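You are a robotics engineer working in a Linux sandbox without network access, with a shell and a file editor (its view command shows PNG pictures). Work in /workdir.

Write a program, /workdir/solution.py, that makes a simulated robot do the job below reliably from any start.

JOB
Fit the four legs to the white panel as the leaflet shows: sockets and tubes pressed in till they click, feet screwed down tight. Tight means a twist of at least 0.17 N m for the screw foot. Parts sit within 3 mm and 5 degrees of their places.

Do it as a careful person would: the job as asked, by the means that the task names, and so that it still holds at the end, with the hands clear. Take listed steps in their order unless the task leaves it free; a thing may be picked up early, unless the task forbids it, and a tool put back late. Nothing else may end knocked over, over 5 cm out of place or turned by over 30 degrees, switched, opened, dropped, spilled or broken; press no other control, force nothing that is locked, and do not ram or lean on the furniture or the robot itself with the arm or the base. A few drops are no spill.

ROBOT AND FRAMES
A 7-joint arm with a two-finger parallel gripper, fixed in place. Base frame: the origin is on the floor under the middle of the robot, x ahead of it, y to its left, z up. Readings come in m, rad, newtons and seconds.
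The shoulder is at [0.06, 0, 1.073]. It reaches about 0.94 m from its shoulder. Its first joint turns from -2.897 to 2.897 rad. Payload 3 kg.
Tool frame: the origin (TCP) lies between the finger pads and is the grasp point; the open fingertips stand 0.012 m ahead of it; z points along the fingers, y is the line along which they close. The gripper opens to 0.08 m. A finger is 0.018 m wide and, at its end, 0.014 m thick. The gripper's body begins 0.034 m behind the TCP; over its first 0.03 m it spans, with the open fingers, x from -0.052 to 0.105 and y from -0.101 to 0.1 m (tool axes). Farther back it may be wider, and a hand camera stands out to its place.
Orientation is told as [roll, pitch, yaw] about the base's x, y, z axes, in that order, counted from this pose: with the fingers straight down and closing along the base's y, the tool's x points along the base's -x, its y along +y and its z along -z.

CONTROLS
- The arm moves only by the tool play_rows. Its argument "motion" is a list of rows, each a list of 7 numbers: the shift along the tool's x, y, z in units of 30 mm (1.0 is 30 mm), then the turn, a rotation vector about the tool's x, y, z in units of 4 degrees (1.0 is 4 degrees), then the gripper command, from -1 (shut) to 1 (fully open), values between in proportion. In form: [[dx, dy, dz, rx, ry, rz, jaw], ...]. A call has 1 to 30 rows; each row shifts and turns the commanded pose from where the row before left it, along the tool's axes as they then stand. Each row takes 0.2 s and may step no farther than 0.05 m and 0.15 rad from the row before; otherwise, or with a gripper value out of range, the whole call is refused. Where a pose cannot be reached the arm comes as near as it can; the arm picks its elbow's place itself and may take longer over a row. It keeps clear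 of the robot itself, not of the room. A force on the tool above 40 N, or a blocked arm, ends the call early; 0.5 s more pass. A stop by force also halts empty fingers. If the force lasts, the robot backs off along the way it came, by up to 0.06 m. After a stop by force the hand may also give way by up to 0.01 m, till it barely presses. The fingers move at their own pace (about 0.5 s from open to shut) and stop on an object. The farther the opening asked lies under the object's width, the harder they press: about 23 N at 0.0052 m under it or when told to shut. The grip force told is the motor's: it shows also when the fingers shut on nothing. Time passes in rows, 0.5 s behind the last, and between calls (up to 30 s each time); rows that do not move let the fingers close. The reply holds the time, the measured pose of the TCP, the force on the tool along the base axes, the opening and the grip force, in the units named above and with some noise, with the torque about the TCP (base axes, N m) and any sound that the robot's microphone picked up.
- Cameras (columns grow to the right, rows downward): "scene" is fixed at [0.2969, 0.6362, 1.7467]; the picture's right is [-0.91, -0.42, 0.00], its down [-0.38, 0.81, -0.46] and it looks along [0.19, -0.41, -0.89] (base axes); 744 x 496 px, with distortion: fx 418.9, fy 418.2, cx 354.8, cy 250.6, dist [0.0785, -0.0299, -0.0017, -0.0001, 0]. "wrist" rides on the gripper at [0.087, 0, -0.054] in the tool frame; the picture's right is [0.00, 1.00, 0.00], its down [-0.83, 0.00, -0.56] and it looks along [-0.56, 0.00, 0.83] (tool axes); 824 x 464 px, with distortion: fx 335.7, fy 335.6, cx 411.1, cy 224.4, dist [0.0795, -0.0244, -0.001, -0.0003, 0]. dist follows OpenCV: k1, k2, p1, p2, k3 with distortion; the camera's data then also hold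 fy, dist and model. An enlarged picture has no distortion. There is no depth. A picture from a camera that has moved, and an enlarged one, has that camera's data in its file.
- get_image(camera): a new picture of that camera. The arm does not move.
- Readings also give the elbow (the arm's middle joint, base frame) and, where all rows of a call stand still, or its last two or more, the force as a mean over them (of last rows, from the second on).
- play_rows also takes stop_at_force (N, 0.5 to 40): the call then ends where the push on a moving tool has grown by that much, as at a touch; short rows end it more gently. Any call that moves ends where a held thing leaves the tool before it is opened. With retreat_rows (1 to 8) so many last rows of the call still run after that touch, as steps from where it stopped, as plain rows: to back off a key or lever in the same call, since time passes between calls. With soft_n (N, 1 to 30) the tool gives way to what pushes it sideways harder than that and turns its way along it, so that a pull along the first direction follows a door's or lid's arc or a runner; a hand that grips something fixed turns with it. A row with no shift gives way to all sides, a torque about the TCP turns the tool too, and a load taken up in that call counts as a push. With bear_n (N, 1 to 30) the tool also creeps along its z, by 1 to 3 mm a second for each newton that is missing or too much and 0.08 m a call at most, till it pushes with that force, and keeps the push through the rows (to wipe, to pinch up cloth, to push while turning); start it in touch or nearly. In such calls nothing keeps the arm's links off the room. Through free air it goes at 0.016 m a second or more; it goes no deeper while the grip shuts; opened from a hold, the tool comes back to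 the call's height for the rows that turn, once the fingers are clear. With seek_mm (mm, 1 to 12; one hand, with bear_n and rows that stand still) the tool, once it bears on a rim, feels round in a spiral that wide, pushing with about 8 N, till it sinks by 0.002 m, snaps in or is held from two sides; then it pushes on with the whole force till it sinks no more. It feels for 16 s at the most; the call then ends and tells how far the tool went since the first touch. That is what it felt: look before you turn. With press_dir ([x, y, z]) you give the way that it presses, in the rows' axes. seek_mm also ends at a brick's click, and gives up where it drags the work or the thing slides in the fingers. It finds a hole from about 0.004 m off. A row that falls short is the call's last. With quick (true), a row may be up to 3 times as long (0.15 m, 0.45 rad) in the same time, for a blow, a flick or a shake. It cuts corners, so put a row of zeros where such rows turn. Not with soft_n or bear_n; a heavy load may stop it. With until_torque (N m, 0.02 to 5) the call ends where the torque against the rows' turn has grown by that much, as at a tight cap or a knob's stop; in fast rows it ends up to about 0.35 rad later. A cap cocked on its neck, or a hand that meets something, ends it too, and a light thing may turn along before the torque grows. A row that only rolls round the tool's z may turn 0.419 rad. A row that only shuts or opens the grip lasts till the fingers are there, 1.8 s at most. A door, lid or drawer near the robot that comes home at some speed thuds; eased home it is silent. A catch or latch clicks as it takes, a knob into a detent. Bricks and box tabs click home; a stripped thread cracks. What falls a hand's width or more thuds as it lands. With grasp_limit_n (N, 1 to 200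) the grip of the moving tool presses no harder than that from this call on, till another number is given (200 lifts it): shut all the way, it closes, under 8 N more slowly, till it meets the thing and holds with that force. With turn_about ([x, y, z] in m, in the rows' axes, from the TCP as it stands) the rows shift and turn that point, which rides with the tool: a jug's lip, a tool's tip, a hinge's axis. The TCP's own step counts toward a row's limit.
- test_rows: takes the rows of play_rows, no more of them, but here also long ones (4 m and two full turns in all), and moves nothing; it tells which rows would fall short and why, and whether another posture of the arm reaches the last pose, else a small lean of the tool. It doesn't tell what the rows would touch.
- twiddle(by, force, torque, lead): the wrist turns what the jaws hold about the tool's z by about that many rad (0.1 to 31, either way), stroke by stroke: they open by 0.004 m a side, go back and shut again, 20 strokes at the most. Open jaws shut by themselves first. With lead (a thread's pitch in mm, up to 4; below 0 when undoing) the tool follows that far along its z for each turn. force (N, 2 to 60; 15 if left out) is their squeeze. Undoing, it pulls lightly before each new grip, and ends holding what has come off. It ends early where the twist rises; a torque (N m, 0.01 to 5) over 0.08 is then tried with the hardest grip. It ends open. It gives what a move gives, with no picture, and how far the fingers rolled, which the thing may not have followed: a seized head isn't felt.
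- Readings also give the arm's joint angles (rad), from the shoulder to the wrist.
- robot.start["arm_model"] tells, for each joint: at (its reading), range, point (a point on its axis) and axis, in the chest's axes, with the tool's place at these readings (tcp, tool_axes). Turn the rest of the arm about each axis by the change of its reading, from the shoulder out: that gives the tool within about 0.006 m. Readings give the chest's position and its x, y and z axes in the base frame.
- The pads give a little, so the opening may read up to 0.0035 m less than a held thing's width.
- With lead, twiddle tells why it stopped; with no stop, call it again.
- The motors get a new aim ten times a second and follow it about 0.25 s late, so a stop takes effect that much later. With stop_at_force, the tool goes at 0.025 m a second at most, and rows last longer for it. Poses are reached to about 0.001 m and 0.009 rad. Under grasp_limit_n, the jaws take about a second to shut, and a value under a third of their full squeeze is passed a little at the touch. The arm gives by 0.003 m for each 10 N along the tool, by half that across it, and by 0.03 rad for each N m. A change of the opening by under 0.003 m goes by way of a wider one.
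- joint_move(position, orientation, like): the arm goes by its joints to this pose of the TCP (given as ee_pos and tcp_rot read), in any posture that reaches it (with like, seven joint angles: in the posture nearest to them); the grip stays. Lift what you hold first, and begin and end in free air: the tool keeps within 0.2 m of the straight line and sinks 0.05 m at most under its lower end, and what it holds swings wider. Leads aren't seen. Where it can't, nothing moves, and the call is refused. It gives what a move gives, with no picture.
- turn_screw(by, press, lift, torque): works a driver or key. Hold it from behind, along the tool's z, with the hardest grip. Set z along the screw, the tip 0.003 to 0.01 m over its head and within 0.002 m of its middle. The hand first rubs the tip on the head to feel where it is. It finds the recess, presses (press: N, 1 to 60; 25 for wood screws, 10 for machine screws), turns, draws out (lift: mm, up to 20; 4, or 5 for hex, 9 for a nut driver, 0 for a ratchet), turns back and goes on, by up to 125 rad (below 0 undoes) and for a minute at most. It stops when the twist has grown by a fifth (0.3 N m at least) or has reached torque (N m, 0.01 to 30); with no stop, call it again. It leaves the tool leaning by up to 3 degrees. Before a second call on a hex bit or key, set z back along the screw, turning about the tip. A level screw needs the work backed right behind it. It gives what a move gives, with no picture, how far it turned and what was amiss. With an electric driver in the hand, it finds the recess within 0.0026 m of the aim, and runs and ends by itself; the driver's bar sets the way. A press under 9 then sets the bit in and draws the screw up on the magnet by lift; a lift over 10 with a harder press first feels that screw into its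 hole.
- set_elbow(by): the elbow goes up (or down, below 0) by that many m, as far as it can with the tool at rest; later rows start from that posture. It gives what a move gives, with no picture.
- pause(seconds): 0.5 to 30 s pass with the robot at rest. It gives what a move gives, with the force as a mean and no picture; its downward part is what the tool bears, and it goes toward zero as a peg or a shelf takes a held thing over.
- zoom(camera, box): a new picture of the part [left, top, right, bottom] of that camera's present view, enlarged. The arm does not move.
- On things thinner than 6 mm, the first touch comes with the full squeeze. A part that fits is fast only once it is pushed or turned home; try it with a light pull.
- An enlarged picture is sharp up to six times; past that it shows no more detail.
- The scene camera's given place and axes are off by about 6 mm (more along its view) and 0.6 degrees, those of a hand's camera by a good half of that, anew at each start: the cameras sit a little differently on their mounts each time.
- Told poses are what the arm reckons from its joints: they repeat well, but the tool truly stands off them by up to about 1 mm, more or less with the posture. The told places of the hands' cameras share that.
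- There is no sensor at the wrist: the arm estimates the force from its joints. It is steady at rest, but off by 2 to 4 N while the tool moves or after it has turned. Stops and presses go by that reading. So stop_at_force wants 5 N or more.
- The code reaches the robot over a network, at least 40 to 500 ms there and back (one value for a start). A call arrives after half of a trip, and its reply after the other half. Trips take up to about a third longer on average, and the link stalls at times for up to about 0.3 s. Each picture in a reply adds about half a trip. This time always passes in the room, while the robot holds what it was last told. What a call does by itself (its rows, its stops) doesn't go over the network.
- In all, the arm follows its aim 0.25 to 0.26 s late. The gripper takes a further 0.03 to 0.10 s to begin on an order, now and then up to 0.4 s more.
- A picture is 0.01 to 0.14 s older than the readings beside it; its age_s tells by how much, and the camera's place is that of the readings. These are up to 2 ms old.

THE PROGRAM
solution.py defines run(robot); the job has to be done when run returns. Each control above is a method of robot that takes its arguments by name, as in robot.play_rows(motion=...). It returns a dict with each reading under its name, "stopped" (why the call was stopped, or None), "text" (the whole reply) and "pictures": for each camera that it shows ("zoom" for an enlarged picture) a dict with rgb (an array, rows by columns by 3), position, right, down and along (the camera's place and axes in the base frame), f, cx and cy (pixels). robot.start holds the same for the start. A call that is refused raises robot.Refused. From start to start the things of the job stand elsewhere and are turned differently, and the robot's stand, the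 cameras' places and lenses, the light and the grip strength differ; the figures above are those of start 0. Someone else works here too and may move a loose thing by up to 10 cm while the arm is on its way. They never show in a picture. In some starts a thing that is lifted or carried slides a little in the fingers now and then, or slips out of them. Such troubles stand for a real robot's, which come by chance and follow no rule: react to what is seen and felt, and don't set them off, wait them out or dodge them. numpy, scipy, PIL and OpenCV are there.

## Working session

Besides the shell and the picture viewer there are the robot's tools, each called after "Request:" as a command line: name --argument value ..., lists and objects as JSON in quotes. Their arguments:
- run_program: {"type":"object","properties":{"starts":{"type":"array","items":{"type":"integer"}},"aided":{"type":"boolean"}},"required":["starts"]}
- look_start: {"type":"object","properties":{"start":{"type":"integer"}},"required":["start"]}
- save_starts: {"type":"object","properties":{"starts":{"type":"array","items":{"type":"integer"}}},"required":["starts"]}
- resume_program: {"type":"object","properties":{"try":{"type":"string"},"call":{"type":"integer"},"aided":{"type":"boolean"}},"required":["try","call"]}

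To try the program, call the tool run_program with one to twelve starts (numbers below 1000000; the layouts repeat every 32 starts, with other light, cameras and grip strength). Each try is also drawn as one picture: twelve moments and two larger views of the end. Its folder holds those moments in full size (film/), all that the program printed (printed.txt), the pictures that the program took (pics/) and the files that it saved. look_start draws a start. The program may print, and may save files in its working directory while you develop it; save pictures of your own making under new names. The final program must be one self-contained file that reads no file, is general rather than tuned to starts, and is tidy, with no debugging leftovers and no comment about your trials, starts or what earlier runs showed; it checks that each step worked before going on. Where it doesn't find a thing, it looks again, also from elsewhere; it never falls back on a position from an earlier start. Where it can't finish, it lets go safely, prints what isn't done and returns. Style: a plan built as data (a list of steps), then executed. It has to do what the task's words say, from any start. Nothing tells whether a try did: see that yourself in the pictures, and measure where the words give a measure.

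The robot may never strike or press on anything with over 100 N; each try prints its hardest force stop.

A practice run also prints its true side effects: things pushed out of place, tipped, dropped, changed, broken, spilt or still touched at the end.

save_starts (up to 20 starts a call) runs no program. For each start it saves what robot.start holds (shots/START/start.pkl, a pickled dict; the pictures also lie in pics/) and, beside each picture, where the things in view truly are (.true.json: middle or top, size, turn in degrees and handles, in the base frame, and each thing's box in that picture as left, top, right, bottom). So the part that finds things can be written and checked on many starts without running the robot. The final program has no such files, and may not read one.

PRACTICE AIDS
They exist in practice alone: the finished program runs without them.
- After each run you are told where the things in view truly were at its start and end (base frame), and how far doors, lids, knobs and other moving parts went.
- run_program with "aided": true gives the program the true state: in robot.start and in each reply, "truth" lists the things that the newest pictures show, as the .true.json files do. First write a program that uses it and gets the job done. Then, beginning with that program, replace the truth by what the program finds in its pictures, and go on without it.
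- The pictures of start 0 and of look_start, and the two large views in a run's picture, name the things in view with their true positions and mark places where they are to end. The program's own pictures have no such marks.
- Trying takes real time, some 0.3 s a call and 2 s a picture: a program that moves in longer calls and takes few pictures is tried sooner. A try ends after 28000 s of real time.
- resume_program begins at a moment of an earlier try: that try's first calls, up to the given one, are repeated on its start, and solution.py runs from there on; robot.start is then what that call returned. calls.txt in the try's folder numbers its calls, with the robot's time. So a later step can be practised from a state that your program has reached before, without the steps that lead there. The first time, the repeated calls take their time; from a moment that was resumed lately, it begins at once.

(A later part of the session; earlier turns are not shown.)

Request:
run_program --starts '[32,34,35,36,37,38,39,43,44,48,51,59]' --aided true

```text
start 32: the program ran to its end; ended at 1341 s after 681 calls; force stops 0; side effects: none; picture: runs/068_start32/film.png
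truly, at the start (base frame, m): leg socket middle [0.394, 0.358, 0.758], turned -14.0 degrees; leg tube middle [0.556, -0.484, 0.784], turned 91.0 degrees; screw foot middle [0.357, -0.147, 0.756], turned 36.0 degrees; leg socket middle [0.456, 0.568, 0.758], turned 165.0 degrees; leg tube middle [0.404, -0.231, 0.784], turned -44.0 degrees; screw foot middle [0.457, -0.373, 0.756], turned -13.0 degrees; leg socket middle [0.632, 0.318, 0.758], turned -81.0 degrees; leg tube middle [0.589, -0.265, 0.784], turned -87.0 degrees; screw foot middle [0.644, -0.431, 0.756], turned -23.0 degrees; leg socket middle [0.564, 0.43, 0.758], turned -77.0 degrees; leg tube middle [0.738, -0.271, 0.784], turned -23.0 degrees; screw foot middle [0.494, -0.235, 0.756], turned -125.0 degrees
truly, at the end (base frame, m): leg socket middle [0.466, 0.178, 0.766], turned -91.0 degrees; leg tube middle [0.626, 0.178, 0.807], turned 65.0 degrees; screw foot middle [0.465, -0.078, 0.851], turned 95.0 degrees; leg socket middle [0.625, -0.078, 0.766], turned 179.0 degrees; leg tube middle [0.625, -0.078, 0.807], turned 97.0 degrees; screw foot middle [0.466, 0.178, 0.851], turned -14.0 degrees; leg socket middle [0.465, -0.078, 0.766], turned -91.0 degrees; leg tube middle [0.466, 0.178, 0.807], turned -102.0 degrees; screw foot middle [0.625, -0.078, 0.851], turned 120.0 degrees; leg socket middle [0.626, 0.178, 0.766], turned 89.0 degrees; leg tube middle [0.465, -0.078, 0.807], turned 36.0 degrees; screw foot middle [0.626, 0.178, 0.851], turned -163.0 degrees; bottom panel middle [0.545, 0.05, 0.749], turned -90.0 degrees; leaflet middle [0.873, 0.099, 0.873], turned -89.0 degrees

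start 34: the program ran to its end; ended at 1218 s after 737 calls; force stops 0; side effects: none; picture: runs/068_start34/film.png
truly, at the start (base frame, m): leg socket middle [0.441, 0.519, 0.758], turned -76.0 degrees; leg tube middle [0.614, -0.198, 0.784], turned -176.0 degrees; screw foot middle [0.489, -0.107, 0.756], turned -18.0 degrees; leg socket middle [0.737, 0.409, 0.758], turned 172.0 degrees; leg tube middle [0.702, -0.11, 0.784], turned 11.0 degrees; screw foot middle [0.409, -0.016, 0.756], turned -142.0 degrees; leg socket middle [0.628, 0.449, 0.758], turned -173.0 degrees; leg tube middle [0.43, -0.217, 0.784], turned -61.0 degrees; screw foot middle [0.605, -0.346, 0.756], turned 93.0 degrees; leg socket middle [0.599, 0.533, 0.758], turned 177.0 degrees; leg tube middle [0.728, -0.246, 0.784], turned 168.0 degrees; screw foot middle [0.51, -0.245, 0.756], turned 66.0 degrees; bottom panel middle [0.596, 0.15, 0.749], turned -90.0 degrees
truly, at the end (base frame, m): leg socket middle [0.676, 0.022, 0.766], turned -1.0 degrees; leg tube middle [0.516, 0.278, 0.807], turned 152.0 degrees; screw foot middle [0.516, 0.022, 0.851], turned 70.0 degrees; leg socket middle [0.516, 0.278, 0.766], turned 179.0 degrees; leg tube middle [0.516, 0.022, 0.807], turned 71.0 degrees; screw foot middle [0.676, 0.022, 0.851], turned -30.0 degrees; leg socket middle [0.676, 0.278, 0.766], turned -1.0 degrees; leg tube middle [0.676, 0.278, 0.807], turned -100.0 degrees; screw foot middle [0.516, 0.278, 0.851], turned 77.0 degrees; leg socket middle [0.516, 0.022, 0.766], turned 89.0 degrees; leg tube middle [0.676, 0.022, 0.807], turned -65.0 degrees; screw foot middle [0.676, 0.278, 0.851], turned 27.0 degrees; bottom panel middle [0.596, 0.15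, 0.749], turned -90.0 degrees

start 35: the program ran to its end; ended at 1131 s after 630 calls; force stops 0; side effects: none; picture: runs/068_start35/film.png
truly, at the start (base frame, m): leg socket middle [0.504, 0.302, 0.758], turned -93.0 degrees; leg tube middle [0.856, -0.165, 0.784], turned 177.0 degrees; screw foot middle [0.513, -0.318, 0.756], turned 22.0 degrees; leg socket middle [0.533, 0.472, 0.758], turned -53.0 degrees; leg tube middle [0.825, -0.255, 0.784], turned 158.0 degrees; screw foot middle [0.647, -0.391, 0.756], turned -82.0 degrees; leg socket middle [0.76, 0.264, 0.758], turned 152.0 degrees; leg tube middle [0.561, -0.401, 0.784], turned -92.0 degrees; screw foot middle [0.609, -0.28, 0.756], turned -163.0 degrees; leg socket middle [0.653, 0.312, 0.758], turned -146.0 degrees; leg tube middle [0.569, -0.489, 0.784], turned 25.0 degrees; screw foot middle [0.76, -0.367, 0.756], turned -163.0 degrees
truly, at the end (base frame, m): leg socket middle [0.725, 0.128, 0.766], turned 179.0 degrees; leg tube middle [0.725, -0.128, 0.807], turned -145.0 degrees; screw foot middle [0.725, -0.128, 0.851], turned 164.0 degrees; leg socket middle [0.565, -0.128, 0.766], turned -91.0 degrees; leg tube middle [0.565, -0.128, 0.807], turned 173.0 degrees; screw foot middle [0.565, 0.128, 0.851], turned -91.0 degrees; leg socket middle [0.565, 0.128, 0.766], turned 89.0 degrees; leg tube middle [0.565, 0.128, 0.807], turned -93.0 degrees; screw foot middle [0.725, 0.128, 0.851], turned 135.0 degrees; leg socket middle [0.725, -0.128, 0.766], turned -90.0 degrees; leg tube middle [0.725, 0.128, 0.807], turned -20.0 degrees; screw foot middle [0.565, -0.128, 0.851], turned -134.0 degrees; bottom panel middle [0.645, 0.0, 0.749], turned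 -90.0 degrees

start 36: the program ran to its end; ended at 1166 s after 680 calls; force stops 0; side effects: none; picture: runs/068_start36/film.png
truly, at the start (base frame, m): leg socket middle [0.407, 0.268, 0.758], turned 172.0 degrees; leg tube middle [0.766, -0.272, 0.784], turned -159.0 degrees; screw foot middle [0.415, -0.028, 0.756], turned -55.0 degrees; leg socket middle [0.671, 0.383, 0.758], turned -178.0 degrees; leg tube middle [0.497, -0.473, 0.784], turned -99.0 degrees; screw foot middle [0.662, -0.457, 0.756], turned 58.0 degrees; leg socket middle [0.524, 0.389, 0.758], turned -51.0 degrees; leg tube middle [0.661, -0.182, 0.784], turned 13.0 degrees; screw foot middle [0.773, -0.037, 0.756], turned -174.0 degrees; leg socket middle [0.676, 0.308, 0.758], turned -92.0 degrees; leg tube middle [0.415, -0.342, 0.784], turned -101.0 degrees; screw foot middle [0.689, -0.356, 0.756], turned -56.0 degrees; bottom panel middle [0.596, 0.05, 0.749], turned -90.0 degrees
truly, at the end (base frame, m): leg socket middle [0.516, -0.077, 0.766], turned 180.0 degrees; leg tube middle [0.516, -0.077, 0.807], turned -98.0 degrees; screw foot middle [0.516, 0.179, 0.851], turned -101.0 degrees; leg socket middle [0.676, 0.179, 0.766], turned -1.0 degrees; leg tube middle [0.676, -0.077, 0.807], turned 57.0 degrees; screw foot middle [0.676, -0.077, 0.851], turned -162.0 degrees; leg socket middle [0.676, -0.077, 0.766], turned 179.0 degrees; leg tube middle [0.516, 0.179, 0.807], turned -18.0 degrees; screw foot middle [0.516, -0.077, 0.851], turned -114.0 degrees; leg socket middle [0.516, 0.179, 0.766], turned 179.0 degrees; leg tube middle [0.676, 0.179, 0.807], turned -125.0 degrees; screw foot middle [0.676, 0.179, 0.851], turned -94.0 degrees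; bottom panel middle [0.596, 0.051, 0.749], turned -90.0 degrees

start 37: the program ran to its end; ended at 169 s after 98 calls; force stops 0; side effects: plinth socket0 is still touched; picture: runs/068_start37/film.png
truly, at the start (base frame, m): leg socket middle [0.589, 0.463, 0.758], turned 177.0 degrees; leg tube middle [0.878, -0.112, 0.784], turned -17.0 degrees; screw foot middle [0.646, -0.169, 0.756], turned 150.0 degrees; leg socket middle [0.516, 0.187, 0.758], turned -178.0 degrees; leg tube middle [0.791, -0.3, 0.784], turned 115.0 degrees; screw foot middle [0.542, -0.262, 0.756], turned -30.0 degrees; leg socket middle [0.652, 0.382, 0.758], turned -5.0 degrees; leg tube middle [0.898, -0.184, 0.784], turned 176.0 degrees; screw foot middle [0.541, -0.408, 0.756], turned 35.0 degrees; leg socket middle [0.605, 0.549, 0.758], turned 92.0 degrees; leg tube middle [0.896, -0.273, 0.784], turned 20.0 degrees; screw foot middle [0.667, -0.279, 0.756], turned 87.0 degrees
truly, at the end (base frame, m): leg socket middle [0.778, 0.228, 0.794], turned -90.0 degrees; leg tube middle [0.878, -0.112, 0.784], turned -17.0 degrees; screw foot middle [0.646, -0.169, 0.756], turned 150.0 degrees; leg socket middle [0.776, -0.028, 0.766], turned -90.0 degrees; leg tube middle [0.791, -0.3, 0.784], turned 115.0 degrees; screw foot middle [0.542, -0.262, 0.756], turned -30.0 degrees; leg socket middle [0.616, -0.028, 0.766], turned 0.0 degrees; leg tube middle [0.898, -0.184, 0.784], turned 176.0 degrees; screw foot middle [0.541, -0.408, 0.756], turned 35.0 degrees; leg socket middle [0.605, 0.549, 0.758], turned 92.0 degrees; leg tube middle [0.896, -0.273, 0.784], turned 20.0 degrees; screw foot middle [0.667, -0.279, 0.756], turned 87.0 degrees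; bottom panel middle [0.696, 0.1, 0.749], turned -90.0 degrees; leaflet middle [0.966, 0.209, 0.873], turned -87.0 degrees

start 38: the program ran to its end; ended at 1135 s after 666 calls; force stops 0; side effects: none; picture: runs/068_start38/film.png
truly, at the start (base frame, m): leg socket middle [0.561, 0.016, 0.758], turned 90.0 degrees; leg tube middle [0.121, -0.495, 0.784], turned 38.0 degrees; screw foot middle [0.192, -0.741, 0.756], turned -86.0 degrees; leg socket middle [0.732, 0.081, 0.758], turned -63.0 degrees; leg tube middle [0.319, -0.547, 0.784], turned 105.0 degrees; screw foot middle [0.142, -0.615, 0.756], turned 99.0 degrees; leg socket middle [0.733, -0.222, 0.758], turned 19.0 degrees; leg tube middle [0.276, -0.698, 0.784], turned -49.0 degrees; screw foot middle [0.225, -0.412, 0.756], turned 71.0 degrees; leg socket middle [0.679, -0.084, 0.758], turned -15.0 degrees; leg tube middle [0.279, -0.597, 0.784], turned 45.0 degrees; screw foot middle [0.129, -0.391, 0.756], turned -37.0 degrees
truly, at the end (base frame, m): leg socket middle [0.387, -0.427, 0.766], turned 134.0 degrees; leg tube middle [0.455, -0.132, 0.807], turned 38.0 degrees; screw foot middle [0.568, -0.246, 0.851], turned -111.0 degrees; leg socket middle [0.568, -0.246, 0.766], turned 44.0 degrees; leg tube middle [0.274, -0.313, 0.807], turned 164.0 degrees; screw foot middle [0.387, -0.427, 0.851], turned -119.0 degrees; leg socket middle [0.455, -0.132, 0.766], turned -45.0 degrees; leg tube middle [0.568, -0.246, 0.807], turned -95.0 degrees; screw foot middle [0.274, -0.313, 0.851], turned 25.0 degrees; leg socket middle [0.274, -0.313, 0.766], turned -46.0 degrees; leg tube middle [0.387, -0.427, 0.807], turned -159.0 degrees; screw foot middle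 [0.455, -0.132, 0.851], turned -52.0 degrees; bottom panel middle [0.421, -0.28, 0.749], turned -135.0 degrees; leaflet middle [0.672, -0.534, 0.873], turned -137.0 degrees

start 39: the program ran to its end; ended at 955 s after 587 calls; force stops 0; side effects: none; picture: runs/068_start39/film.png
truly, at the start (base frame, m): leg socket middle [0.645, 0.476, 0.758], turned 77.0 degrees; leg tube middle [0.789, -0.09, 0.784], turned 30.0 degrees; screw foot middle [0.419, -0.214, 0.756], turned 107.0 degrees; leg socket middle [0.398, 0.434, 0.758], turned -153.0 degrees; leg tube middle [0.792, -0.232, 0.784], turned 159.0 degrees; screw foot middle [0.589, -0.086, 0.756], turned 50.0 degrees; leg socket middle [0.362, 0.249, 0.758], turned 119.0 degrees; leg tube middle [0.575, -0.203, 0.784], turned 105.0 degrees; screw foot middle [0.496, -0.113, 0.756], turned 131.0 degrees; leg socket middle [0.483, 0.494, 0.758], turned -172.0 degrees; leg tube middle [0.672, -0.185, 0.784], turned -125.0 degrees; screw foot middle [0.536, -0.359, 0.756], turned 65.0 degrees; bottom panel middle [0.546, 0.15, 0.749], turned -90.0 degrees
truly, at the end (base frame, m): leg socket middle [0.465, 0.022, 0.766], turned -1.0 degrees; leg tube middle [0.465, 0.022, 0.807], turned 74.0 degrees; leg socket middle [0.625, 0.022, 0.766], turned -90.0 degrees; leg tube middle [0.466, 0.278, 0.807], turned 128.0 degrees; screw foot middle [0.465, 0.022, 0.851], turned 4.0 degrees; leg socket middle [0.466, 0.278, 0.766], turned 90.0 degrees; leg tube middle [0.625, 0.022, 0.807], turned -127.0 degrees; screw foot middle [0.625, 0.022, 0.86], turned -86.0 degrees; leg socket middle [0.626, 0.278, 0.766], turned 0.0 degrees; leg tube middle [0.626, 0.278, 0.807], turned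 -175.0 degrees; screw foot middle [0.466, 0.278, 0.86], turned 50.0 degrees; bottom panel middle [0.545, 0.15, 0.749], turned -90.0 degrees; leaflet middle [0.889, 0.221, 0.873], turned -80.0 degrees

start 43: the program ran to its end; ended at 675 s after 376 calls; force stops 0; side effects: none; picture: runs/068_start43/film.png
truly, at the start (base frame, m): leg socket middle [0.479, 0.466, 0.758], turned 30.0 degrees; leg tube middle [0.41, -0.3, 0.784], turned -109.0 degrees; screw foot middle [0.429, -0.208, 0.756], turned 68.0 degrees; leg socket middle [0.517, 0.332, 0.758], turned 81.0 degrees; leg tube middle [0.663, -0.38, 0.784], turned 1.0 degrees; screw foot middle [0.832, -0.326, 0.756], turned 100.0 degrees; leg socket middle [0.416, 0.079, 0.758], turned 109.0 degrees; leg tube middle [0.828, -0.253, 0.784], turned -93.0 degrees; screw foot middle [0.518, -0.233, 0.756], turned -152.0 degrees; leg socket middle [0.726, 0.361, 0.758], turned 84.0 degrees; leg tube middle [0.741, -0.24, 0.784], turned -59.0 degrees; screw foot middle [0.535, -0.379, 0.756], turned -167.0 degrees; bottom panel middle [0.596, 0.05, 0.749], turned -90.0 degrees
truly, at the end (base frame, m): leg socket middle [0.675, -0.078, 0.766], turned 90.0 degrees; leg tube middle [0.675, -0.078, 0.807], turned 49.0 degrees; screw foot middle [0.515, 0.178, 0.86], turned 8.0 degrees; leg socket middle [0.675, 0.178, 0.766], turned -180.0 degrees; leg tube middle [0.675, 0.178, 0.807], turned -34.0 degrees; screw foot middle [0.832, -0.326, 0.756], turned 100.0 degrees; screw foot middle [0.507, -0.176, 0.756], turned 51.0 degrees; leg socket middle [0.515, -0.078, 0.766], turned 90.0 degrees; screw foot middle [0.675, 0.178, 0.86], turned 171.0 degrees; bottom panel middle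 [0.595, 0.05, 0.749], turned -90.0 degrees; leaflet middle [0.892, 0.055, 0.873], turned -81.0 degrees

start 44: the program ran to its end; ended at 137 s after 81 calls; force stops 0; side effects: plinth socket1 is still touched; picture: runs/068_start44/film.png
truly, at the start (base frame, m): leg socket middle [0.365, 0.066, 0.758], turned -100.0 degrees; leg tube middle [0.355, -0.022, 0.784], turned -49.0 degrees; screw foot middle [0.435, -0.174, 0.756], turned -5.0 degrees; leg socket middle [0.435, 0.442, 0.758], turned -54.0 degrees; leg tube middle [0.569, -0.163, 0.784], turned 140.0 degrees; screw foot middle [0.579, -0.413, 0.756], turned -63.0 degrees; leg socket middle [0.359, 0.196, 0.758], turned -85.0 degrees; leg tube middle [0.807, -0.149, 0.784], turned 95.0 degrees; screw foot middle [0.524, -0.27, 0.756], turned 103.0 degrees; leg socket middle [0.533, 0.585, 0.758], turned 46.0 degrees; leg tube middle [0.439, -0.312, 0.784], turned 3.0 degrees; screw foot middle [0.719, -0.185, 0.756], turned 122.0 degrees; bottom panel middle [0.546, 0.1, 0.749], turned -90.0 degrees
truly, at the end (base frame, m): leg socket middle [0.365, 0.066, 0.758], turned -100.0 degrees; leg tube middle [0.355, -0.022, 0.784], turned -49.0 degrees; screw foot middle [0.435, -0.174, 0.756], turned -5.0 degrees; leg socket middle [0.466, -0.028, 0.797], turned 90.0 degrees; leg tube middle [0.569, -0.163, 0.784], turned 140.0 degrees; screw foot middle [0.579, -0.413, 0.756], turned -63.0 degrees; leg socket middle [0.359, 0.196, 0.758], turned -85.0 degrees; leg tube middle [0.807, -0.149, 0.784], turned 95.0 degrees; screw foot middle [0.524, -0.27, 0.756], turned 103.0 degrees; leg socket middle [0.626, -0.028, 0.766], turned 90.0 degrees; leg tube middle [0.439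, -0.312, 0.784], turned 3.0 degrees; screw foot middle [0.719, -0.185, 0.756], turned 122.0 degrees; bottom panel middle [0.546, 0.1, 0.749], turned -90.0 degrees; leaflet middle [0.855, 0.183, 0.873], turned -79.0 degrees

start 48: the program ran to its end; ended at 388 s after 238 calls; force stops 0; side effects: plinth tube3 is still touched; picture: runs/068_start48/film.png
truly, at the start (base frame, m): leg socket middle [0.706, 0.481, 0.758], turned -172.0 degrees; leg tube middle [0.451, -0.029, 0.784], turned -139.0 degrees; screw foot middle [0.526, -0.269, 0.756], turned -16.0 degrees; leg socket middle [0.549, 0.432, 0.758], turned -69.0 degrees; leg tube middle [0.653, -0.422, 0.784], turned -99.0 degrees; screw foot middle [0.831, -0.364, 0.756], turned 129.0 degrees; leg socket middle [0.52, 0.266, 0.758], turned 42.0 degrees; leg tube middle [0.708, -0.293, 0.784], turned 129.0 degrees; screw foot middle [0.622, -0.286, 0.756], turned 2.0 degrees; leg socket middle [0.718, 0.249, 0.758], turned -18.0 degrees; leg tube middle [0.801, -0.487, 0.784], turned 68.0 degrees; screw foot middle [0.525, -0.486, 0.756], turned -51.0 degrees
truly, at the end (base frame, m): leg tube middle [0.725, 0.128, 0.807], turned 131.0 degrees; screw foot middle [0.526, -0.269, 0.756], turned -16.0 degrees; leg socket middle [0.565, -0.128, 0.766], turned -90.0 degrees; leg tube middle [0.565, 0.128, 0.807], turned -114.0 degrees; screw foot middle [0.831, -0.364, 0.756], turned 129.0 degrees; leg socket middle [0.725, -0.128, 0.766], turned 90.0 degrees; leg tube middle [0.725, -0.128, 0.807], turned -88.0 degrees; screw foot middle [0.622, -0.286, 0.756], turned 2.0 degrees; leg socket middle [0.725, 0.128, 0.766], turned -180.0 degrees; leg tube middle [0.581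, -0.128, 0.868], turned 99.0 degrees; screw foot middle [0.525, -0.486, 0.756], turned -51.0 degrees; bottom panel middle [0.645, 0.0, 0.749], turned -90.0 degrees

start 51: the program ran to its end; ended at 306 s after 189 calls; force stops 0; side effects: none; picture: runs/068_start51/film.png
truly, at the start (base frame, m): leg socket middle [0.473, 0.494, 0.758], turned 10.0 degrees; leg tube middle [0.573, -0.058, 0.784], turned -138.0 degrees; screw foot middle [0.527, -0.154, 0.756], turned -134.0 degrees; leg socket middle [0.374, 0.483, 0.758], turned 102.0 degrees; leg tube middle [0.382, -0.079, 0.784], turned 1.0 degrees; screw foot middle [0.344, -0.208, 0.756], turned 7.0 degrees; leg socket middle [0.556, 0.595, 0.758], turned 32.0 degrees; leg tube middle [0.61, -0.148, 0.784], turned 38.0 degrees; screw foot middle [0.443, -0.16, 0.756], turned 57.0 degrees; leg socket middle [0.559, 0.468, 0.758], turned -31.0 degrees; leg tube middle [0.419, -0.297, 0.784], turned -139.0 degrees; screw foot middle [0.545, -0.322, 0.756], turned 141.0 degrees
truly, at the end (base frame, m): leg socket middle [0.467, 0.35, 0.776], turned 11.0 degrees; leg tube middle [0.573, -0.058, 0.784], turned -138.0 degrees; screw foot middle [0.527, -0.154, 0.756], turned -134.0 degrees; leg socket middle [0.416, 0.072, 0.766], turned 90.0 degrees; leg tube middle [0.382, -0.079, 0.784], turned 1.0 degrees; screw foot middle [0.344, -0.208, 0.756], turned 7.0 degrees; leg socket middle [0.576, 0.072, 0.766], turned 180.0 degrees; leg tube middle [0.61, -0.148, 0.784], turned 38.0 degrees; screw foot middle [0.443, -0.16, 0.756], turned 57.0 degrees; leg socket middle [0.576, 0.328, 0.766], turned -180.0 degrees; leg tube middle [0.419, -0.297, 0.784], turned -139.0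 degrees; screw foot middle [0.545, -0.322, 0.756], turned 141.0 degrees; bottom panel middle [0.496, 0.2, 0.749], turned -90.0 degrees

start 59: the program ran to its end; ended at 106 s after 64 calls; force stops 0; side effects: plinth socket0 is still touched; picture: runs/068_start59/film.png
truly, at the start (base frame, m): leg socket middle [0.433, 0.416, 0.758], turned -34.0 degrees; leg tube middle [0.621, -0.283, 0.784], turned 68.0 degrees; screw foot middle [0.419, -0.102, 0.756], turned -19.0 degrees; leg socket middle [0.528, 0.349, 0.758], turned -72.0 degrees; leg tube middle [0.869, -0.378, 0.784], turned 83.0 degrees; screw foot middle [0.531, -0.337, 0.756], turned 99.0 degrees; leg socket middle [0.459, 0.257, 0.758], turned -106.0 degrees; leg tube middle [0.847, -0.233, 0.784], turned -148.0 degrees; screw foot middle [0.441, -0.31, 0.756], turned -55.0 degrees; leg socket middle [0.656, 0.257, 0.758], turned -59.0 degrees; leg tube middle [0.73, -0.396, 0.784], turned 30.0 degrees; screw foot middle [0.427, -0.393, 0.756], turned 152.0 degrees
truly, at the end (base frame, m): leg socket middle [0.676, -0.129, 0.794], turned 0.0 degrees; leg tube middle [0.621, -0.283, 0.784], turned 68.0 degrees; screw foot middle [0.419, -0.102, 0.756], turned -19.0 degrees; leg tube middle [0.869, -0.378, 0.784], turned 83.0 degrees; screw foot middle [0.531, -0.337, 0.756], turned 99.0 degrees; leg socket middle [0.459, 0.257, 0.758], turned -106.0 degrees; leg tube middle [0.847, -0.233, 0.784], turned -148.0 degrees; screw foot middle [0.441, -0.31, 0.756], turned -55.0 degrees; leg socket middle [0.656, 0.257, 0.758], turned -59.0 degrees; leg tube middle [0.73, -0.396, 0.784], turned 30.0 degrees; screw foot middle [0.427, -0.393, 0.756], turned 152.0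 degrees; bottom panel middle [0.596, 0.0, 0.749], turned -90.0 degrees; leaflet middle [0.935, 0.072, 0.873], turned -84.0 degrees
```

```bash
cd /workdir; cat > tmp/sum.sh <<'E'
for d in /workdir/runs/$1_start*; do echo "-- $(basename $d) pops=$(grep -c "sounds.*pop" $d/printed.txt) corners=$(grep -c " corner " $d/printed.txt) end=$(grep -E '==' $d/printed.txt | tail -1)"; grep -E "^[a-zN]" $d/printed.txt | sed -E 's/the commanded pose now.*//' | cut -c1-200 | uniq -c; done
E
bash tmp/sum.sh 068
```

```text
-- 068_start32 pops=4 corners=4 end=1336.3 == take the hand away
      1 press in socket 2: the socket did not go in
      1 put on foot 4: the foot did not go in
-- 068_start34 pops=4 corners=4 end=1214.6 == take the hand away
      1 press in socket 1: the socket did not go in
-- 068_start35 pops=4 corners=4 end=1127.4 == take the hand away
-- 068_start36 pops=3 corners=3 end=1162.1 == take the hand away
      2 press in socket 2: the socket did not go in
-- 068_start37 pops=0 corners=0 end=156.8 == press in socket 1
      4 press in socket 1: the socket did not go in
-- 068_start38 pops=3 corners=3 end=1129.2 == take the hand away
      1 press in socket 2: the socket did not go in
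      1 press in tube 3: the tube slipped out of the fingers
-- 068_start39 pops=1 corners=1 end=913.5 == screw down foot 2
      1 press in socket 1: the socket slipped out of the fingers
      1 press in tube 2: the tube did not go in
      3 screw down foot 3: the foot's rim was not seen
      4 screw down foot 2: the foot's rim was not seen
-- 068_start43 pops=1 corners=0 end=634.5 == put on foot 2
      1 press in socket 2: the socket slipped out of the fingers
      1 press in socket 1: the socket slipped out of the fingers
      1 put on foot 1: the foot slipped out of the fingers
      1 put on foot 2: the parts are no longer where they were
      1 put on foot 2: the fingers did not close on the foot
      1 put on foot 2: the parts are no longer where they were
      1 put on foot 2: the fingers did not close on the foot
-- 068_start44 pops=0 corners=0 end=126.2 == press in socket 3
      4 press in socket 3: the socket did not go in
-- 068_start48 pops=0 corners=0 end=378.1 == press in tube 3
      1 press in socket 3: the socket slipped out of the fingers
      4 press in tube 3: the tube did not go in
-- 068_start51 pops=0 corners=0 end=285.9 == press in socket 4
      2 press in socket 3: the socket slipped out of the fingers
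      1 press in socket 1: the hand met something on its way down to a socket
      1 press in socket 1: the socket did not go in
      4 press in socket 4: no socket was found within reach
-- 068_start59 pops=0 corners=0 end=94.1 == press in socket 2
      4 press in socket 2: the socket did not go in
```

```bash
cd /workdir; for s in 37 44 59; do echo "--- $s"; grep -v -E "TRUTH|^ *$|stock|seen" runs/068_start$s/printed.txt | cut -c1-170 | tail -27; done
```

```text
--- 37
102.7   in [ -0.1 0.3 -10. ] left 4.045e-07 ['snap']
105.7   sounds ['snap'] 1
105.7 == press in socket 1
105.7 pick socket [0.589 0.462 0.74 ] yaw 1.52 lean [0. 0. 0.] cost 0.0642 stretch 0.6217
127.1   holes [[-0.2634 -0.2989 -0.1241 -0.083 ] [-0.1609 -0.0669 0.0325 -0.1141]]
127.1   in hand [ 1.1 -0. 29.5] [ 1.5 -0. 0.6] [-0. 1.4 -0.1] 0.5424
129.7   over [-0.5 0.4 7.8] yaw 3.135 [-0.02 0. 0. ]
132.7   in [-1. 1. -1.7] left 0.0083 []
press in socket 1: the socket did not go in
134.2 == press in socket 1
138.3   holes [[ 0.0845 0.0327 0.0714 0.1923] [-0.0415 -0.0627 0.0473 0.0496]]
138.3   in hand [ 1.4 0.2 29. ] [ 0.31 0.186 -0.442] [-0.314 -0.301 0.298] 0.5948
140.9   over [-0.2 0. 8.1] yaw 3.14 [-0.015 0.006 0. ]
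143.7   in [-0.4 0.8 -1.3] left 0.008738 []
press in socket 1: the socket did not go in
145.3 == press in socket 1
149.4   holes [[ 0.0388 -0.038 0.0595 0.155 ] [ 0.0427 0.0467 0.1733 0.1052]]
149.4   in hand [ 1.3 0.1 29.2] [-0.069 -0.1 0.19 ] [ 0.042 0.115 -0.42 ] 0.5391
152.2   over [-0.2 0.3 7.6] yaw 3.132 [-0.017 0.005 0. ]
155.3   in [-1. 0.7 -1.8] left 0.008151 []
press in socket 1: the socket did not go in
156.8 == press in socket 1
160.9   holes [[0.0818 0.0167 0.1028 0.1554] [0.2194 0.1966 0.2663 0.2305]]
160.9   in hand [ 1.2 -0. 29.2] [-0.086 -0.095 -0.044] [ 0.026 -0.17 -0.017] 0.5726
163.8   over [-0.4 0.2 7.6] yaw 3.132 [-0.014 0.005 0. ]
166.7   in [-0.7 0.7 -1.3] left 0.008696 []
press in socket 1: the socket did not go in
--- 44
72.6   in [ -0.3 1. -10. ] left 2.873e-05 ['snap']
75.6   sounds ['snap'] 1
75.6 == press in socket 3
75.6 pick socket [0.434 0.442 0.74 ] yaw 0.6354 lean [0. 0. 0.] cost 0.01858 stretch 0.5005
98.5   holes [[-0.3232 -0.3816 -0.3931 -0.329 ] [ 0.0617 0.0131 0.0623 0.0626]]
98.5   in hand [-1.1 0.4 28.2] [-1.3 0.4 -1.4] [-0. -3. 0.3] 0.4545
101.4   over [-0.2 -0.2 7.9] yaw 3.142 [0.052 0.002 0. ]
103.4   in [ 0.4 -0. 1.8] left 0.0118 []
press in socket 3: the socket did not go in
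105.0 == press in socket 3
109.1   holes [[-0.1021 -0.1646 -0.1541 -0.1029] [ 0.0906 0.0443 0.0669 0.0651]]
109.1   in hand [-1.5 0.4 28. ] [-0.455 0.011 -0.151] [ 0.003 -0.577 -0.156] 0.625
112.0   over [-0.2 -0.1 7.9] yaw 3.139 [0.062 0.002 0. ]
114.0   in [ 0.1 -0.3 2.2] left 0.01222 []
press in socket 3: the socket did not go in
115.6 == press in socket 3
119.7   holes [[ 0.0364 -0.0475 -0.151 -0.0702] [ 0.0739 -0.0748 -0.0221 0.093 ]]
119.7   in hand [-1.4 0.4 27.7] [ 0.145 -0.007 -0.32 ] [ 0.007 -0.046 -0.1 ] 0.5393
122.6   over [-0.3 -0.2 7.7] yaw 3.137 [0.063 0.002 0. ]
124.6   in [0.1 0. 2.5] left 0.01245 []
press in socket 3: the socket did not go in
126.2 == press in socket 3
130.2   holes [[-0.2922 -0.3506 -0.4547 -0.3487] [-0.112 -0.2385 -0.1979 -0.0842]]
130.2   in hand [-1.8 0.5 27.6] [-0.443 0.165 -0.159] [-0.004 -0.774 -0.126] 0.7079
133.1   over [-0.2 -0.2 7.8] yaw 3.135 [0.076 0.002 0. ]
135.0   in [ 0. -0.2 2.7] left 0.01269 []
press in socket 3: the socket did not go in
--- 59
0.0 == find the panel and the parts
37.5 calibrated [ 0.0014 0.0039 -0.0001 0.0025 0.001 -0.0032] [ 0.596 0. -0.001] 0.2064
37.5 == press in socket 2
37.5 pick socket [0.433 0.415 0.74 ] yaw 0.986 lean [0. 0. 0.] cost 0.01176 stretch 0.4802
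64.4   holes [[-0.5509 -0.486 -0.4938 -0.4894] [ 0.3938 0.436 0.434 0.3693]]
64.4   in hand [-0.1 -0. 29. ] [-0.266 -0.001 0.029] [0.008 0.873 0.055] 0.6486
67.2   over [ 0.1 -0.1 8.3] yaw 1.573 [0.002 0.015 0. ]
70.0   in [ 0.5 0.8 -1.9] left 0.008074 []
press in socket 2: the socket did not go in
71.5 == press in socket 2
75.6   holes [[ 0.0093 0.0428 0.0374 -0.0021] [-0.1045 -0.0043 -0.0027 -0.1063]]
75.6   in hand [ 0.1 -0.1 29. ] [ 0.207 -0.132 -0.023] [ 0.018 -0.219 0.056] 0.6875
78.5   over [0.4 0.3 8.3] yaw 1.574 [0.002 0.011 0. ]
81.3   in [ 0.4 0.4 -1.6] left 0.008395 []
press in socket 2: the socket did not go in
82.8 == press in socket 2
86.8   holes [[ 0.0541 0.1017 0.0679 0.0683] [-0.1165 -0.0214 -0.058 -0.123 ]]
86.8   in hand [ 0.2 -0.1 28.9] [ 0.081 0.006 -0.147] [-0.003 0.06 0.082] 0.6757
89.6   over [0.7 0.3 7.7] yaw 1.576 [0.002 0.012 0. ]
92.6   in [ 0.7 0.6 -1.6] left 0.00844 []
press in socket 2: the socket did not go in
94.1 == press in socket 2
98.0   holes [[-0.0049 0.0109 0.0217 -0.0016] [-0.0704 0.0297 0.0423 -0.0252]]
98.0   in hand [ 0.2 -0.3 29. ] [ 0.016 -0.183 0.189] [ 0.032 0.121 -0.222] 0.6577
100.9   over [ 0.6 -0.3 7.5] yaw 1.572 [0.001 0.015 0. ]
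103.7   in [ 0.7 0.3 -1.8] left 0.008153 []
press in socket 2: the socket did not go in
```

```bash
cd /workdir; for s in 32 34 35 36 38 39 43 48 51; do echo "--- $s"; grep -E "in hand|slipped|did not go" runs/068_start$s/printed.txt | sed -E 's/in hand \[[^]]*\]//' | python -c "
import sys,re
out=[]
for l in sys.stdin:
    n=re.findall(r'-?\d+\.?\d*(?:e-?\d+)?',l)
    if l[0].isdigit(): n=list(map(float,n)); out.append('(%.1f %.1f %.1f|%.1f %.1f|%.2f)'%(n[1],n[2],n[3],n[5],n[6],n[7]))
    else: out.append('SLIP' if 'slip' in l else 'JAM')
print(' '.join(out))"; done
```

```text
--- 32
(-0.1 0.2 -0.2|-0.1 0.2|0.97) JAM (-0.3 -0.2 0.0|-0.0 -0.2|0.98) (-0.5 0.6 0.3|-0.1 0.0|1.00) (-0.1 0.0 -0.2|0.1 0.1|0.99) (0.1 0.5 -0.4|-0.1 0.4|0.89) (-1.4 0.1 0.8|-0.1 -0.0|0.96) (-0.9 0.3 0.8|-0.2 0.0|1.00) (-0.8 -1.0 0.5|-0.3 0.0|0.89) (-0.9 0.2 0.9|-0.2 -0.0|0.96) (0.1 0.8 0.4|0.9 0.0|0.99) (-0.8 0.4 0.0|1.1 0.0|0.95) JAM (0.1 0.2 0.3|-0.1 -0.0|0.98) (0.1 0.9 7.8|1.3 0.0|0.93) (-0.3 0.0 0.1|1.0 0.0|0.95)
--- 34
(-0.2 0.0 0.3|0.9 -0.1|0.65) (-1.1 0.6 0.4|0.7 -0.4|0.62) (0.1 -0.4 0.8|0.3 -0.1|0.77) JAM (-0.1 -0.3 -0.3|0.3 0.1|0.71) (-0.7 0.0 0.2|0.2 -0.1|0.66) (-0.8 -0.8 1.1|-0.1 0.0|0.84) (-1.0 -0.2 1.6|-0.2 -0.0|0.96) (-1.2 -0.9 1.9|-0.2 0.0|0.99) (-1.9 -1.2 1.5|-0.1 0.0|0.93) (-0.5 0.5 0.4|0.7 -0.0|0.92) (-0.9 0.8 0.7|0.6 0.0|0.98) (-0.1 -0.5 0.4|1.1 0.0|0.97) (-1.2 0.0 -0.1|0.7 0.0|0.91)
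--- 35
(-0.5 -0.1 0.4|0.1 -0.0|0.96) (-0.4 0.4 0.4|-0.3 0.1|0.96) (0.4 0.3 0.2|0.1 0.1|0.96) (-0.4 0.4 -0.3|-0.2 0.8|0.96) (-1.1 -0.1 1.6|-0.2 0.0|0.99) (-1.6 -0.1 1.3|-0.2 -0.0|0.99) (-1.4 -0.4 1.3|-0.5 -0.0|0.89) (-1.8 0.1 1.4|-0.2 -0.0|0.94) (-0.8 0.2 0.5|0.9 -0.0|0.98) (-0.2 0.8 0.3|1.2 -0.0|0.86) (-0.1 -0.3 1.2|0.8 0.0|0.92) (-1.4 0.5 0.7|0.5 -0.0|0.86)
--- 36
(-0.7 0.7 -0.2|2.3 1.8|0.31) JAM (-0.0 1.0 -0.2|1.4 0.4|0.38) JAM (0.1 0.6 -0.5|1.0 0.4|0.42) (-1.1 0.7 -1.0|1.1 -0.0|0.37) (-0.1 0.8 -0.2|0.9 -0.0|0.54) (0.0 0.5 -0.0|0.8 0.1|0.33) (-0.7 -0.3 0.5|-0.1 -0.0|0.93) (-1.0 -0.4 0.5|0.0 0.0|0.89) (-1.8 -1.2 0.1|-0.3 0.0|0.81) (-2.4 0.1 0.5|-0.1 -0.0|0.91) (-0.6 0.9 0.2|1.1 0.0|0.94) (0.3 0.7 -0.2|0.7 -0.0|0.94) (0.1 0.4 -0.3|0.9 -0.0|0.91) (-0.8 0.6 0.0|1.0 0.0|0.89)
--- 38
(-0.2 0.5 -0.4|0.8 0.3|0.63) JAM (0.2 -0.3 -0.3|-0.0 -0.1|0.61) (0.1 0.5 -0.4|1.0 -0.1|0.49) (-1.0 0.2 -0.1|0.7 0.1|0.64) (0.5 0.5 -0.1|0.8 0.2|0.54) (-0.8 -0.3 0.4|-0.3 0.0|0.98) (-0.5 -0.6 0.6|-0.2 0.0|0.90) (-2.1 0.1 0.8|-0.3 0.0|0.91) SLIP (-1.7 0.3 0.9|-0.3 0.0|0.87) (-0.7 -0.2 0.4|0.5 -0.0|0.96) (-0.5 0.1 0.1|0.7 -0.0|0.97) (-1.0 0.2 0.2|0.8 -0.0|0.91) (0.0 0.3 -0.1|0.8 -0.0|0.91)
--- 39
(0.2 0.3 0.3|1.1 0.0|0.62) (-0.3 0.6 0.3|1.0 0.0|0.56) SLIP (0.3 -0.4 0.0|0.9 0.2|0.64) (0.6 0.5 -0.7|1.3 0.5|0.52) (-1.0 0.1 2.3|-0.3 0.0|0.89) (-0.7 -0.9 1.3|-0.2 -0.0|0.95) (-1.5 -0.4 0.7|-0.3 -0.0|0.98) JAM (-0.1 -0.0 -0.2|0.1 0.0|0.98) (-2.0 -1.1 1.1|-0.2 -0.0|0.91) (0.4 0.2 0.1|1.2 0.0|0.97) (-0.2 0.3 0.2|1.1 0.0|0.94) (-1.0 -0.1 -0.2|1.2 0.0|0.93) (-0.0 0.7 -0.1|0.9 -0.0|0.89)
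--- 43
SLIP (-0.1 0.7 -0.1|0.8 -0.1|0.56) (0.2 0.6 -0.1|1.2 0.0|0.33) SLIP (2.2 -0.0 -0.6|1.2 0.5|0.45) (0.3 0.4 -0.2|1.0 0.3|0.48) (-1.9 0.3 0.5|-0.8 0.0|0.95) (-1.0 0.4 1.0|-0.2 0.0|0.88) (-1.6 1.0 0.5|-0.3 0.0|0.84) (-0.5 0.1 4.2|-0.2 -0.0|0.80) SLIP (-1.0 -0.1 -0.0|0.8 0.0|0.95) (-0.6 -0.1 0.1|0.7 -0.0|0.96)
--- 48
(-0.2 0.1 0.0|0.8 0.4|0.67) SLIP (-0.7 0.7 -0.2|0.1 0.1|0.69) (0.8 0.6 0.0|0.5 0.0|0.75) (-0.6 0.7 0.3|0.7 7.2|0.79) (-0.5 -0.3 0.9|-0.2 0.0|0.94) (-1.0 0.2 0.9|-0.2 0.0|0.96) (-1.5 -1.2 0.8|-0.3 0.0|0.97) (-0.2 -0.0 -0.3|0.3 0.0|0.94) JAM (-0.1 0.2 0.1|0.1 -0.0|0.94) JAM (0.1 0.3 0.2|-0.0 -0.0|0.93) JAM (0.0 -0.2 -0.2|0.1 0.0|0.95) JAM
--- 51
(0.5 0.6 0.0|1.0 0.1|0.59) SLIP SLIP (2.1 -0.1 -1.4|-1.5 -1.1|0.34) (0.1 2.0 -1.1|6.6 3.7|0.54) JAM (2.8 -1.9 -3.4|0.6 1.9|0.74)
```

```bash
cd /workdir; for s in 38 39 43 48 51; do echo "--- $s"; grep -B3 -A1 -E "slipped" runs/068_start$s/printed.txt | grep -v seen | python -c "
import sys,re
for l in sys.stdin:
    if 'TRUTH' in l:
        T=eval(l[l.index('['):]); print(l.split()[0], [t for t in T if t[0]==kind[-4:]])
    elif 'pick' in l: kind=l.split()[2]; print(l[:70].strip())
"; done; ls runs/068_start44/pics
```

```text
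--- 38
288.1 pick tube [ 0.319 -0.546 0.74 ] yaw -1.047 lean [ 0. -0. 0.] cos
302.4 [('tube', 0.455, -0.132, 0.807, 0), ('tube', 0.319, -0.547, 0.784, 0), ('tube', 0.568, -0.246, 0.807, 0), ('tube', 0.387, -0.427, 0.807, 0)]
--- 39
95.3 pick socket [0.483 0.493 0.74 ] yaw 0.1544 lean [0. 0. 0.] cost 0
112.6 [('cket', 0.465, 0.022, 0.766, 0), ('cket', 0.625, 0.022, 0.766, 0), ('cket', 0.362, 0.249, 0.758, 0), ('cket', 0.522, 0.418, 0.758, 0)]
--- 43
39.0 pick socket [0.479 0.466 0.74 ] yaw 0.5265 lean [0. 0. 0.] cost 0
59.9 [('cket', 0.487, 0.452, 0.758, 0), ('cket', 0.517, 0.332, 0.758, 0), ('cket', 0.416, 0.079, 0.758, 0), ('cket', 0.726, 0.361, 0.758, 0)]
146.3 pick socket [0.517 0.332 0.74 ] yaw -0.1472 lean [ 0. -0. 0.] co
163.4 [('cket', 0.675, -0.078, 0.766, 0), ('cket', 0.541, 0.315, 0.758, 0), ('cket', 0.416, 0.079, 0.758, 0), ('cket', 0.515, -0.078, 0.766, 0)]
444.4 pick foot [ 0.517 -0.233 0.74 ] yaw -0.5236 lean [ 0. -0. 0.] co
461.3 [('foot', 0.429, -0.208, 0.756, 0), ('foot', 0.832, -0.326, 0.756, 0), ('foot', 0.509, -0.176, 0.756, 180), ('foot', 0.535, -0.379, 0.756, 0)]
--- 48
69.6 pick socket [0.55 0.433 0.74 ] yaw 0.3624 lean [0. 0. 0.] cost 0.
85.5 [('cket', 0.706, 0.481, 0.758, 0), ('cket', 0.549, 0.433, 0.758, 0), ('cket', 0.726, -0.128, 0.766, 0), ('cket', 0.718, 0.249, 0.758, 0)]
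--- 51
69.1 pick socket [0.474 0.493 0.74 ] yaw 0.1722 lean [0. 0. 0.] cost 0
87.5 [('cket', 0.468, 0.35, 0.776, 0), ('cket', 0.374, 0.483, 0.758, 0), ('cket', 0.577, 0.072, 0.766, 0), ('cket', 0.559, 0.468, 0.758, 0)]
105.0 pick socket [0.56 0.467 0.74 ] yaw 1.041 lean [0. 0. 0.] cost 0.
123.1 [('cket', 0.468, 0.35, 0.776, 0), ('cket', 0.374, 0.483, 0.758, 0), ('cket', 0.577, 0.072, 0.766, 0), ('cket', 0.547, 0.409, 0.762, 9)]
000_scene.json
000_scene.png
000_wrist.json
000_wrist.png
003_wrist.json
003_wrist.png
006_wrist.json
006_wrist.png
008_wrist.json
008_wrist.png
011_wrist.json
011_wrist.png
013_wrist.json
013_wrist.png
016_wrist.json
016_wrist.png
018_wrist.json
018_wrist.png
021_wrist.json
021_wrist.png
023_wrist.json
023_wrist.png
026_wrist.json
026_wrist.png
028_wrist.json
028_wrist.png
033_wrist.json
033_wrist.png
036_wrist.json
036_wrist.png
045_wrist.json
045_wrist.png
055_wrist.json
055_wrist.png
058_wrist.json
058_wrist.png
067_wrist.json
067_wrist.png
072_scene.json
072_scene.png
076_wrist.json
076_wrist.png
081_scene.json
081_scene.png
085_wrist.json
085_wrist.png
090_scene.json
090_scene.png
094_wrist.json
094_wrist.png
099_scene.json
099_scene.png
```

```bash
cd /workdir; cat > tmp/scr.py <<'E'
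import sys,re,glob
for f in sorted(glob.glob(f'/workdir/runs/{sys.argv[1]}_start*/printed.txt')):
    out=''
    for l in open(f):
        n=list(map(float,re.findall(r'-?\d+\.?\d*(?:e-?\d+)?',l)))
        if '== screw' in l: out+='\n'+f.split('start')[-1][:-12]+'/%d'%n[1]; pop=False; r=None
        elif '  rim' in l: out+=' %.0f'%(n[3]*10)
        elif 'centre' in l: out+=' c(%.1f %.1f)'%(n[1],n[2])
        elif 'lined up' in l:
            if r is None: r=n[6]; out+=' r%.2f'%r
            e=(n[2],n[3]); ez=n[5]
        elif 'stroke' in l and l[0].isdigit():
            if not pop: out+=' [%.1f %.1f>%.1f %.1f e%d>%d]'%(*e,n[2],n[3],round(ez*1000)%100,round(n[5]*1000)%100)
            if 'pop' in l and not pop: out+=' POP'; pop=True
        elif 'tighten' in l:
            out+=' T%.1f'%n[1]
            if 'pop' in l and not pop: out+=' [%.1f %.1f] POP'%e; pop=True
    if out: print(out[1:])
E
python tmp/scr.py 068
```

```text
32/3 6 8 9 7 c(-0.5 -0.4) r0.41 [0.2 -0.2>0.1 -0.6 e55>55] [0.1 -0.0>0.3 -0.0 e56>56] POP T19.3
32/2 8 8 7 7 c(0.5 -0.9) r0.57 [-0.2 -0.1>-0.4 -0.1 e49>50] POP T19.0
32/1 6 6 9 7 c(0.2 -0.6) r0.59 [-0.6 0.2>-0.5 0.3 e48>49] POP T19.2
32/4 7 7 9 7 c(0.2 -0.8) r0.44 [-0.2 -0.2>-0.3 -0.2 e53>54] POP T19.1
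34/3 6 7 7 8 c(0.4 -0.2) r0.46 [-0.1 0.5>-0.1 -0.1 e54>54] POP T19.0
34/2 6 7 9 9 c(0.1 -0.5) r0.62 [0.2 0.6>-0.1 -0.1 e46>46] POP T19.3
34/1 7 7 9 8 c(0.4 0.1) r0.68 [-0.5 -0.1>-0.3 0.2 e40>40] POP T19.0
34/4 8 5 7 7 c(0.2 0.4) r0.53 [-0.2 -0.5>-0.0 -0.5 e48>52] POP T19.4
35/3 9 9 10 9 c(0.2 0.1) r0.52 [-0.5 0.4>0.3 -0.3 e52>52] POP T19.1
35/2 10 8 8 9 c(0.1 0.0) r0.68 [-0.1 0.1>-0.1 -0.4 e39>38] POP T19.0
35/1 9 7 9 8 c(0.2 0.1) r0.68 [-0.2 0.0>0.3 0.4 e42>40] POP T19.2
35/4 9 9 9 8 c(-0.2 0.3) r0.52 [0.0 0.3>-0.1 0.0 e53>53] POP T18.8
36/3 4 5 6 8 c(0.9 -0.9) r0.46 [0.4 0.5>-0.3 -0.2 e53>55] [-0.0 0.4>-0.5 -0.1 e52>54] [-0.1 -0.0>-0.1 -0.1 e53>56] [0.2 0.4>-0.1 -0.2 e53>57] T19.3
36/2 8 7 9 8 c(0.7 -0.5) r0.62 [-0.3 0.5>-0.4 0.4 e47>46] POP T19.4
36/1 5 7 9 8 c(0.7 -1.1) r0.64 [-0.0 -0.1>0.1 0.1 e45>44] POP T19.0
36/4 5 6 10 7 c(1.1 -1.1) r0.49 [0.2 -0.2>0.3 0.3 e54>51] POP T19.1
38/3 7 8 9 8 c(-0.2 0.4) r0.38 [0.0 0.4>0.4 -0.1 e54>54] POP T19.2
38/2 8 7 8 8 c(-0.1 -0.3) r0.54 [0.2 0.6>-0.3 -0.2 e52>51] POP T18.9
38/1 8 7 8 8 c(0.2 -0.3) r0.56 [-0.3 0.3>-0.3 -0.2 e49>49] POP T18.6
38/4 8 8 8 6 c(0.0 -0.1) r0.42 [-0.2 0.6>-0.1 0.4 e54>54] [0.0 0.2>-0.1 -0.2 e53>55] [0.0 0.4>-0.1 -0.3 e54>57] [0.0 0.0>-0.1 -0.2 e53>58] T19.1
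39/3 5 5 5 4
39/3 5 5 5 5
39/3 5 5 5 5
39/3 5 5 5 5 c(0.3 0.2) r0.41 [0.5 -0.3>-0.0 -0.2 e53>55] [-0.1 -0.2>0.1 -0.5 e56>58] POP T19.0
39/2 5 5 5 4
39/2 5 5 5 5
39/2 5 5 5 5
39/2 4 5 5 5
```

```bash
cd /workdir; grep -A14 "== screw down foot 3" runs/068_start35/printed.txt | cut -c1-150; grep -E "calibrated|stock" runs/068_start35/printed.txt | cut -c1-120; grep -n zoom runs/068_start35/calls.txt | head -4; grep -l twiddle runs/*/calls.txt
```

```text
430.0 == screw down foot 3
449.2   rim -0.1764 0.3393 0.9081 gap 0.05045
452.1   rim 0.3367 0.2394 0.9475 gap 0.09415
455.0   rim 0.3386 0.0184 0.9528 gap 0.06744
457.8   rim -0.09603 -0.1012 0.9318 gap 0.064
457.8   centre [0.212 0.062 0.122]
469.5   lined up 11 [-0.497 0.369 0.3 ] 1.152 0.521
478.0   stroke 4.6 [ 0.3 -0.3 110.5] 1.152 0.2 ['pop'] None
486.2   lined up 0 [-0.197 0.069 -0.104] 1.152 0.521
494.7   stroke 9.2 [ 0.1 -0.1 108.2] 1.153 0.3 ['pop'] None
508.0   lined up 6 [-0.197 -0.231 -0.107] 1.151 0.521
516.3   stroke 13.8 [ 0. -0.4 105.9] 1.153 0.13 ['pop'] None
524.6   lined up 0 [-0.197 -0.131 -0.611] 1.152 0.521
533.5   stroke 18.4 [ 0.5 0.1 103.6] 1.154 0 ['pop'] None
546.9   lined up 6 [ 0.303 0.069 -0.215] 1.151 0.521
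34.3 calibrated [ 0.0001 0.0034 -0.0091 0.0055 -0.0042 0.0038] [ 0.646 0. -0. ] 0.08932
34.3 stock [0.971 0.107 0.74 ] [('socket', 0.759, 0.265, 0.8), ('socket', 0.504, 0.302, 0.76), ('socket', 0.653, 0.312, 
279:279 449.4 s zoom
281:281 452.3 s zoom
283:283 455.1 s zoom
285:285 457.9 s zoom
runs/012_start1/calls.txt
runs/032_start1/calls.txt
runs/046_start1/calls.txt
runs/047_start1/calls.txt
runs/048_start1/calls.txt
```

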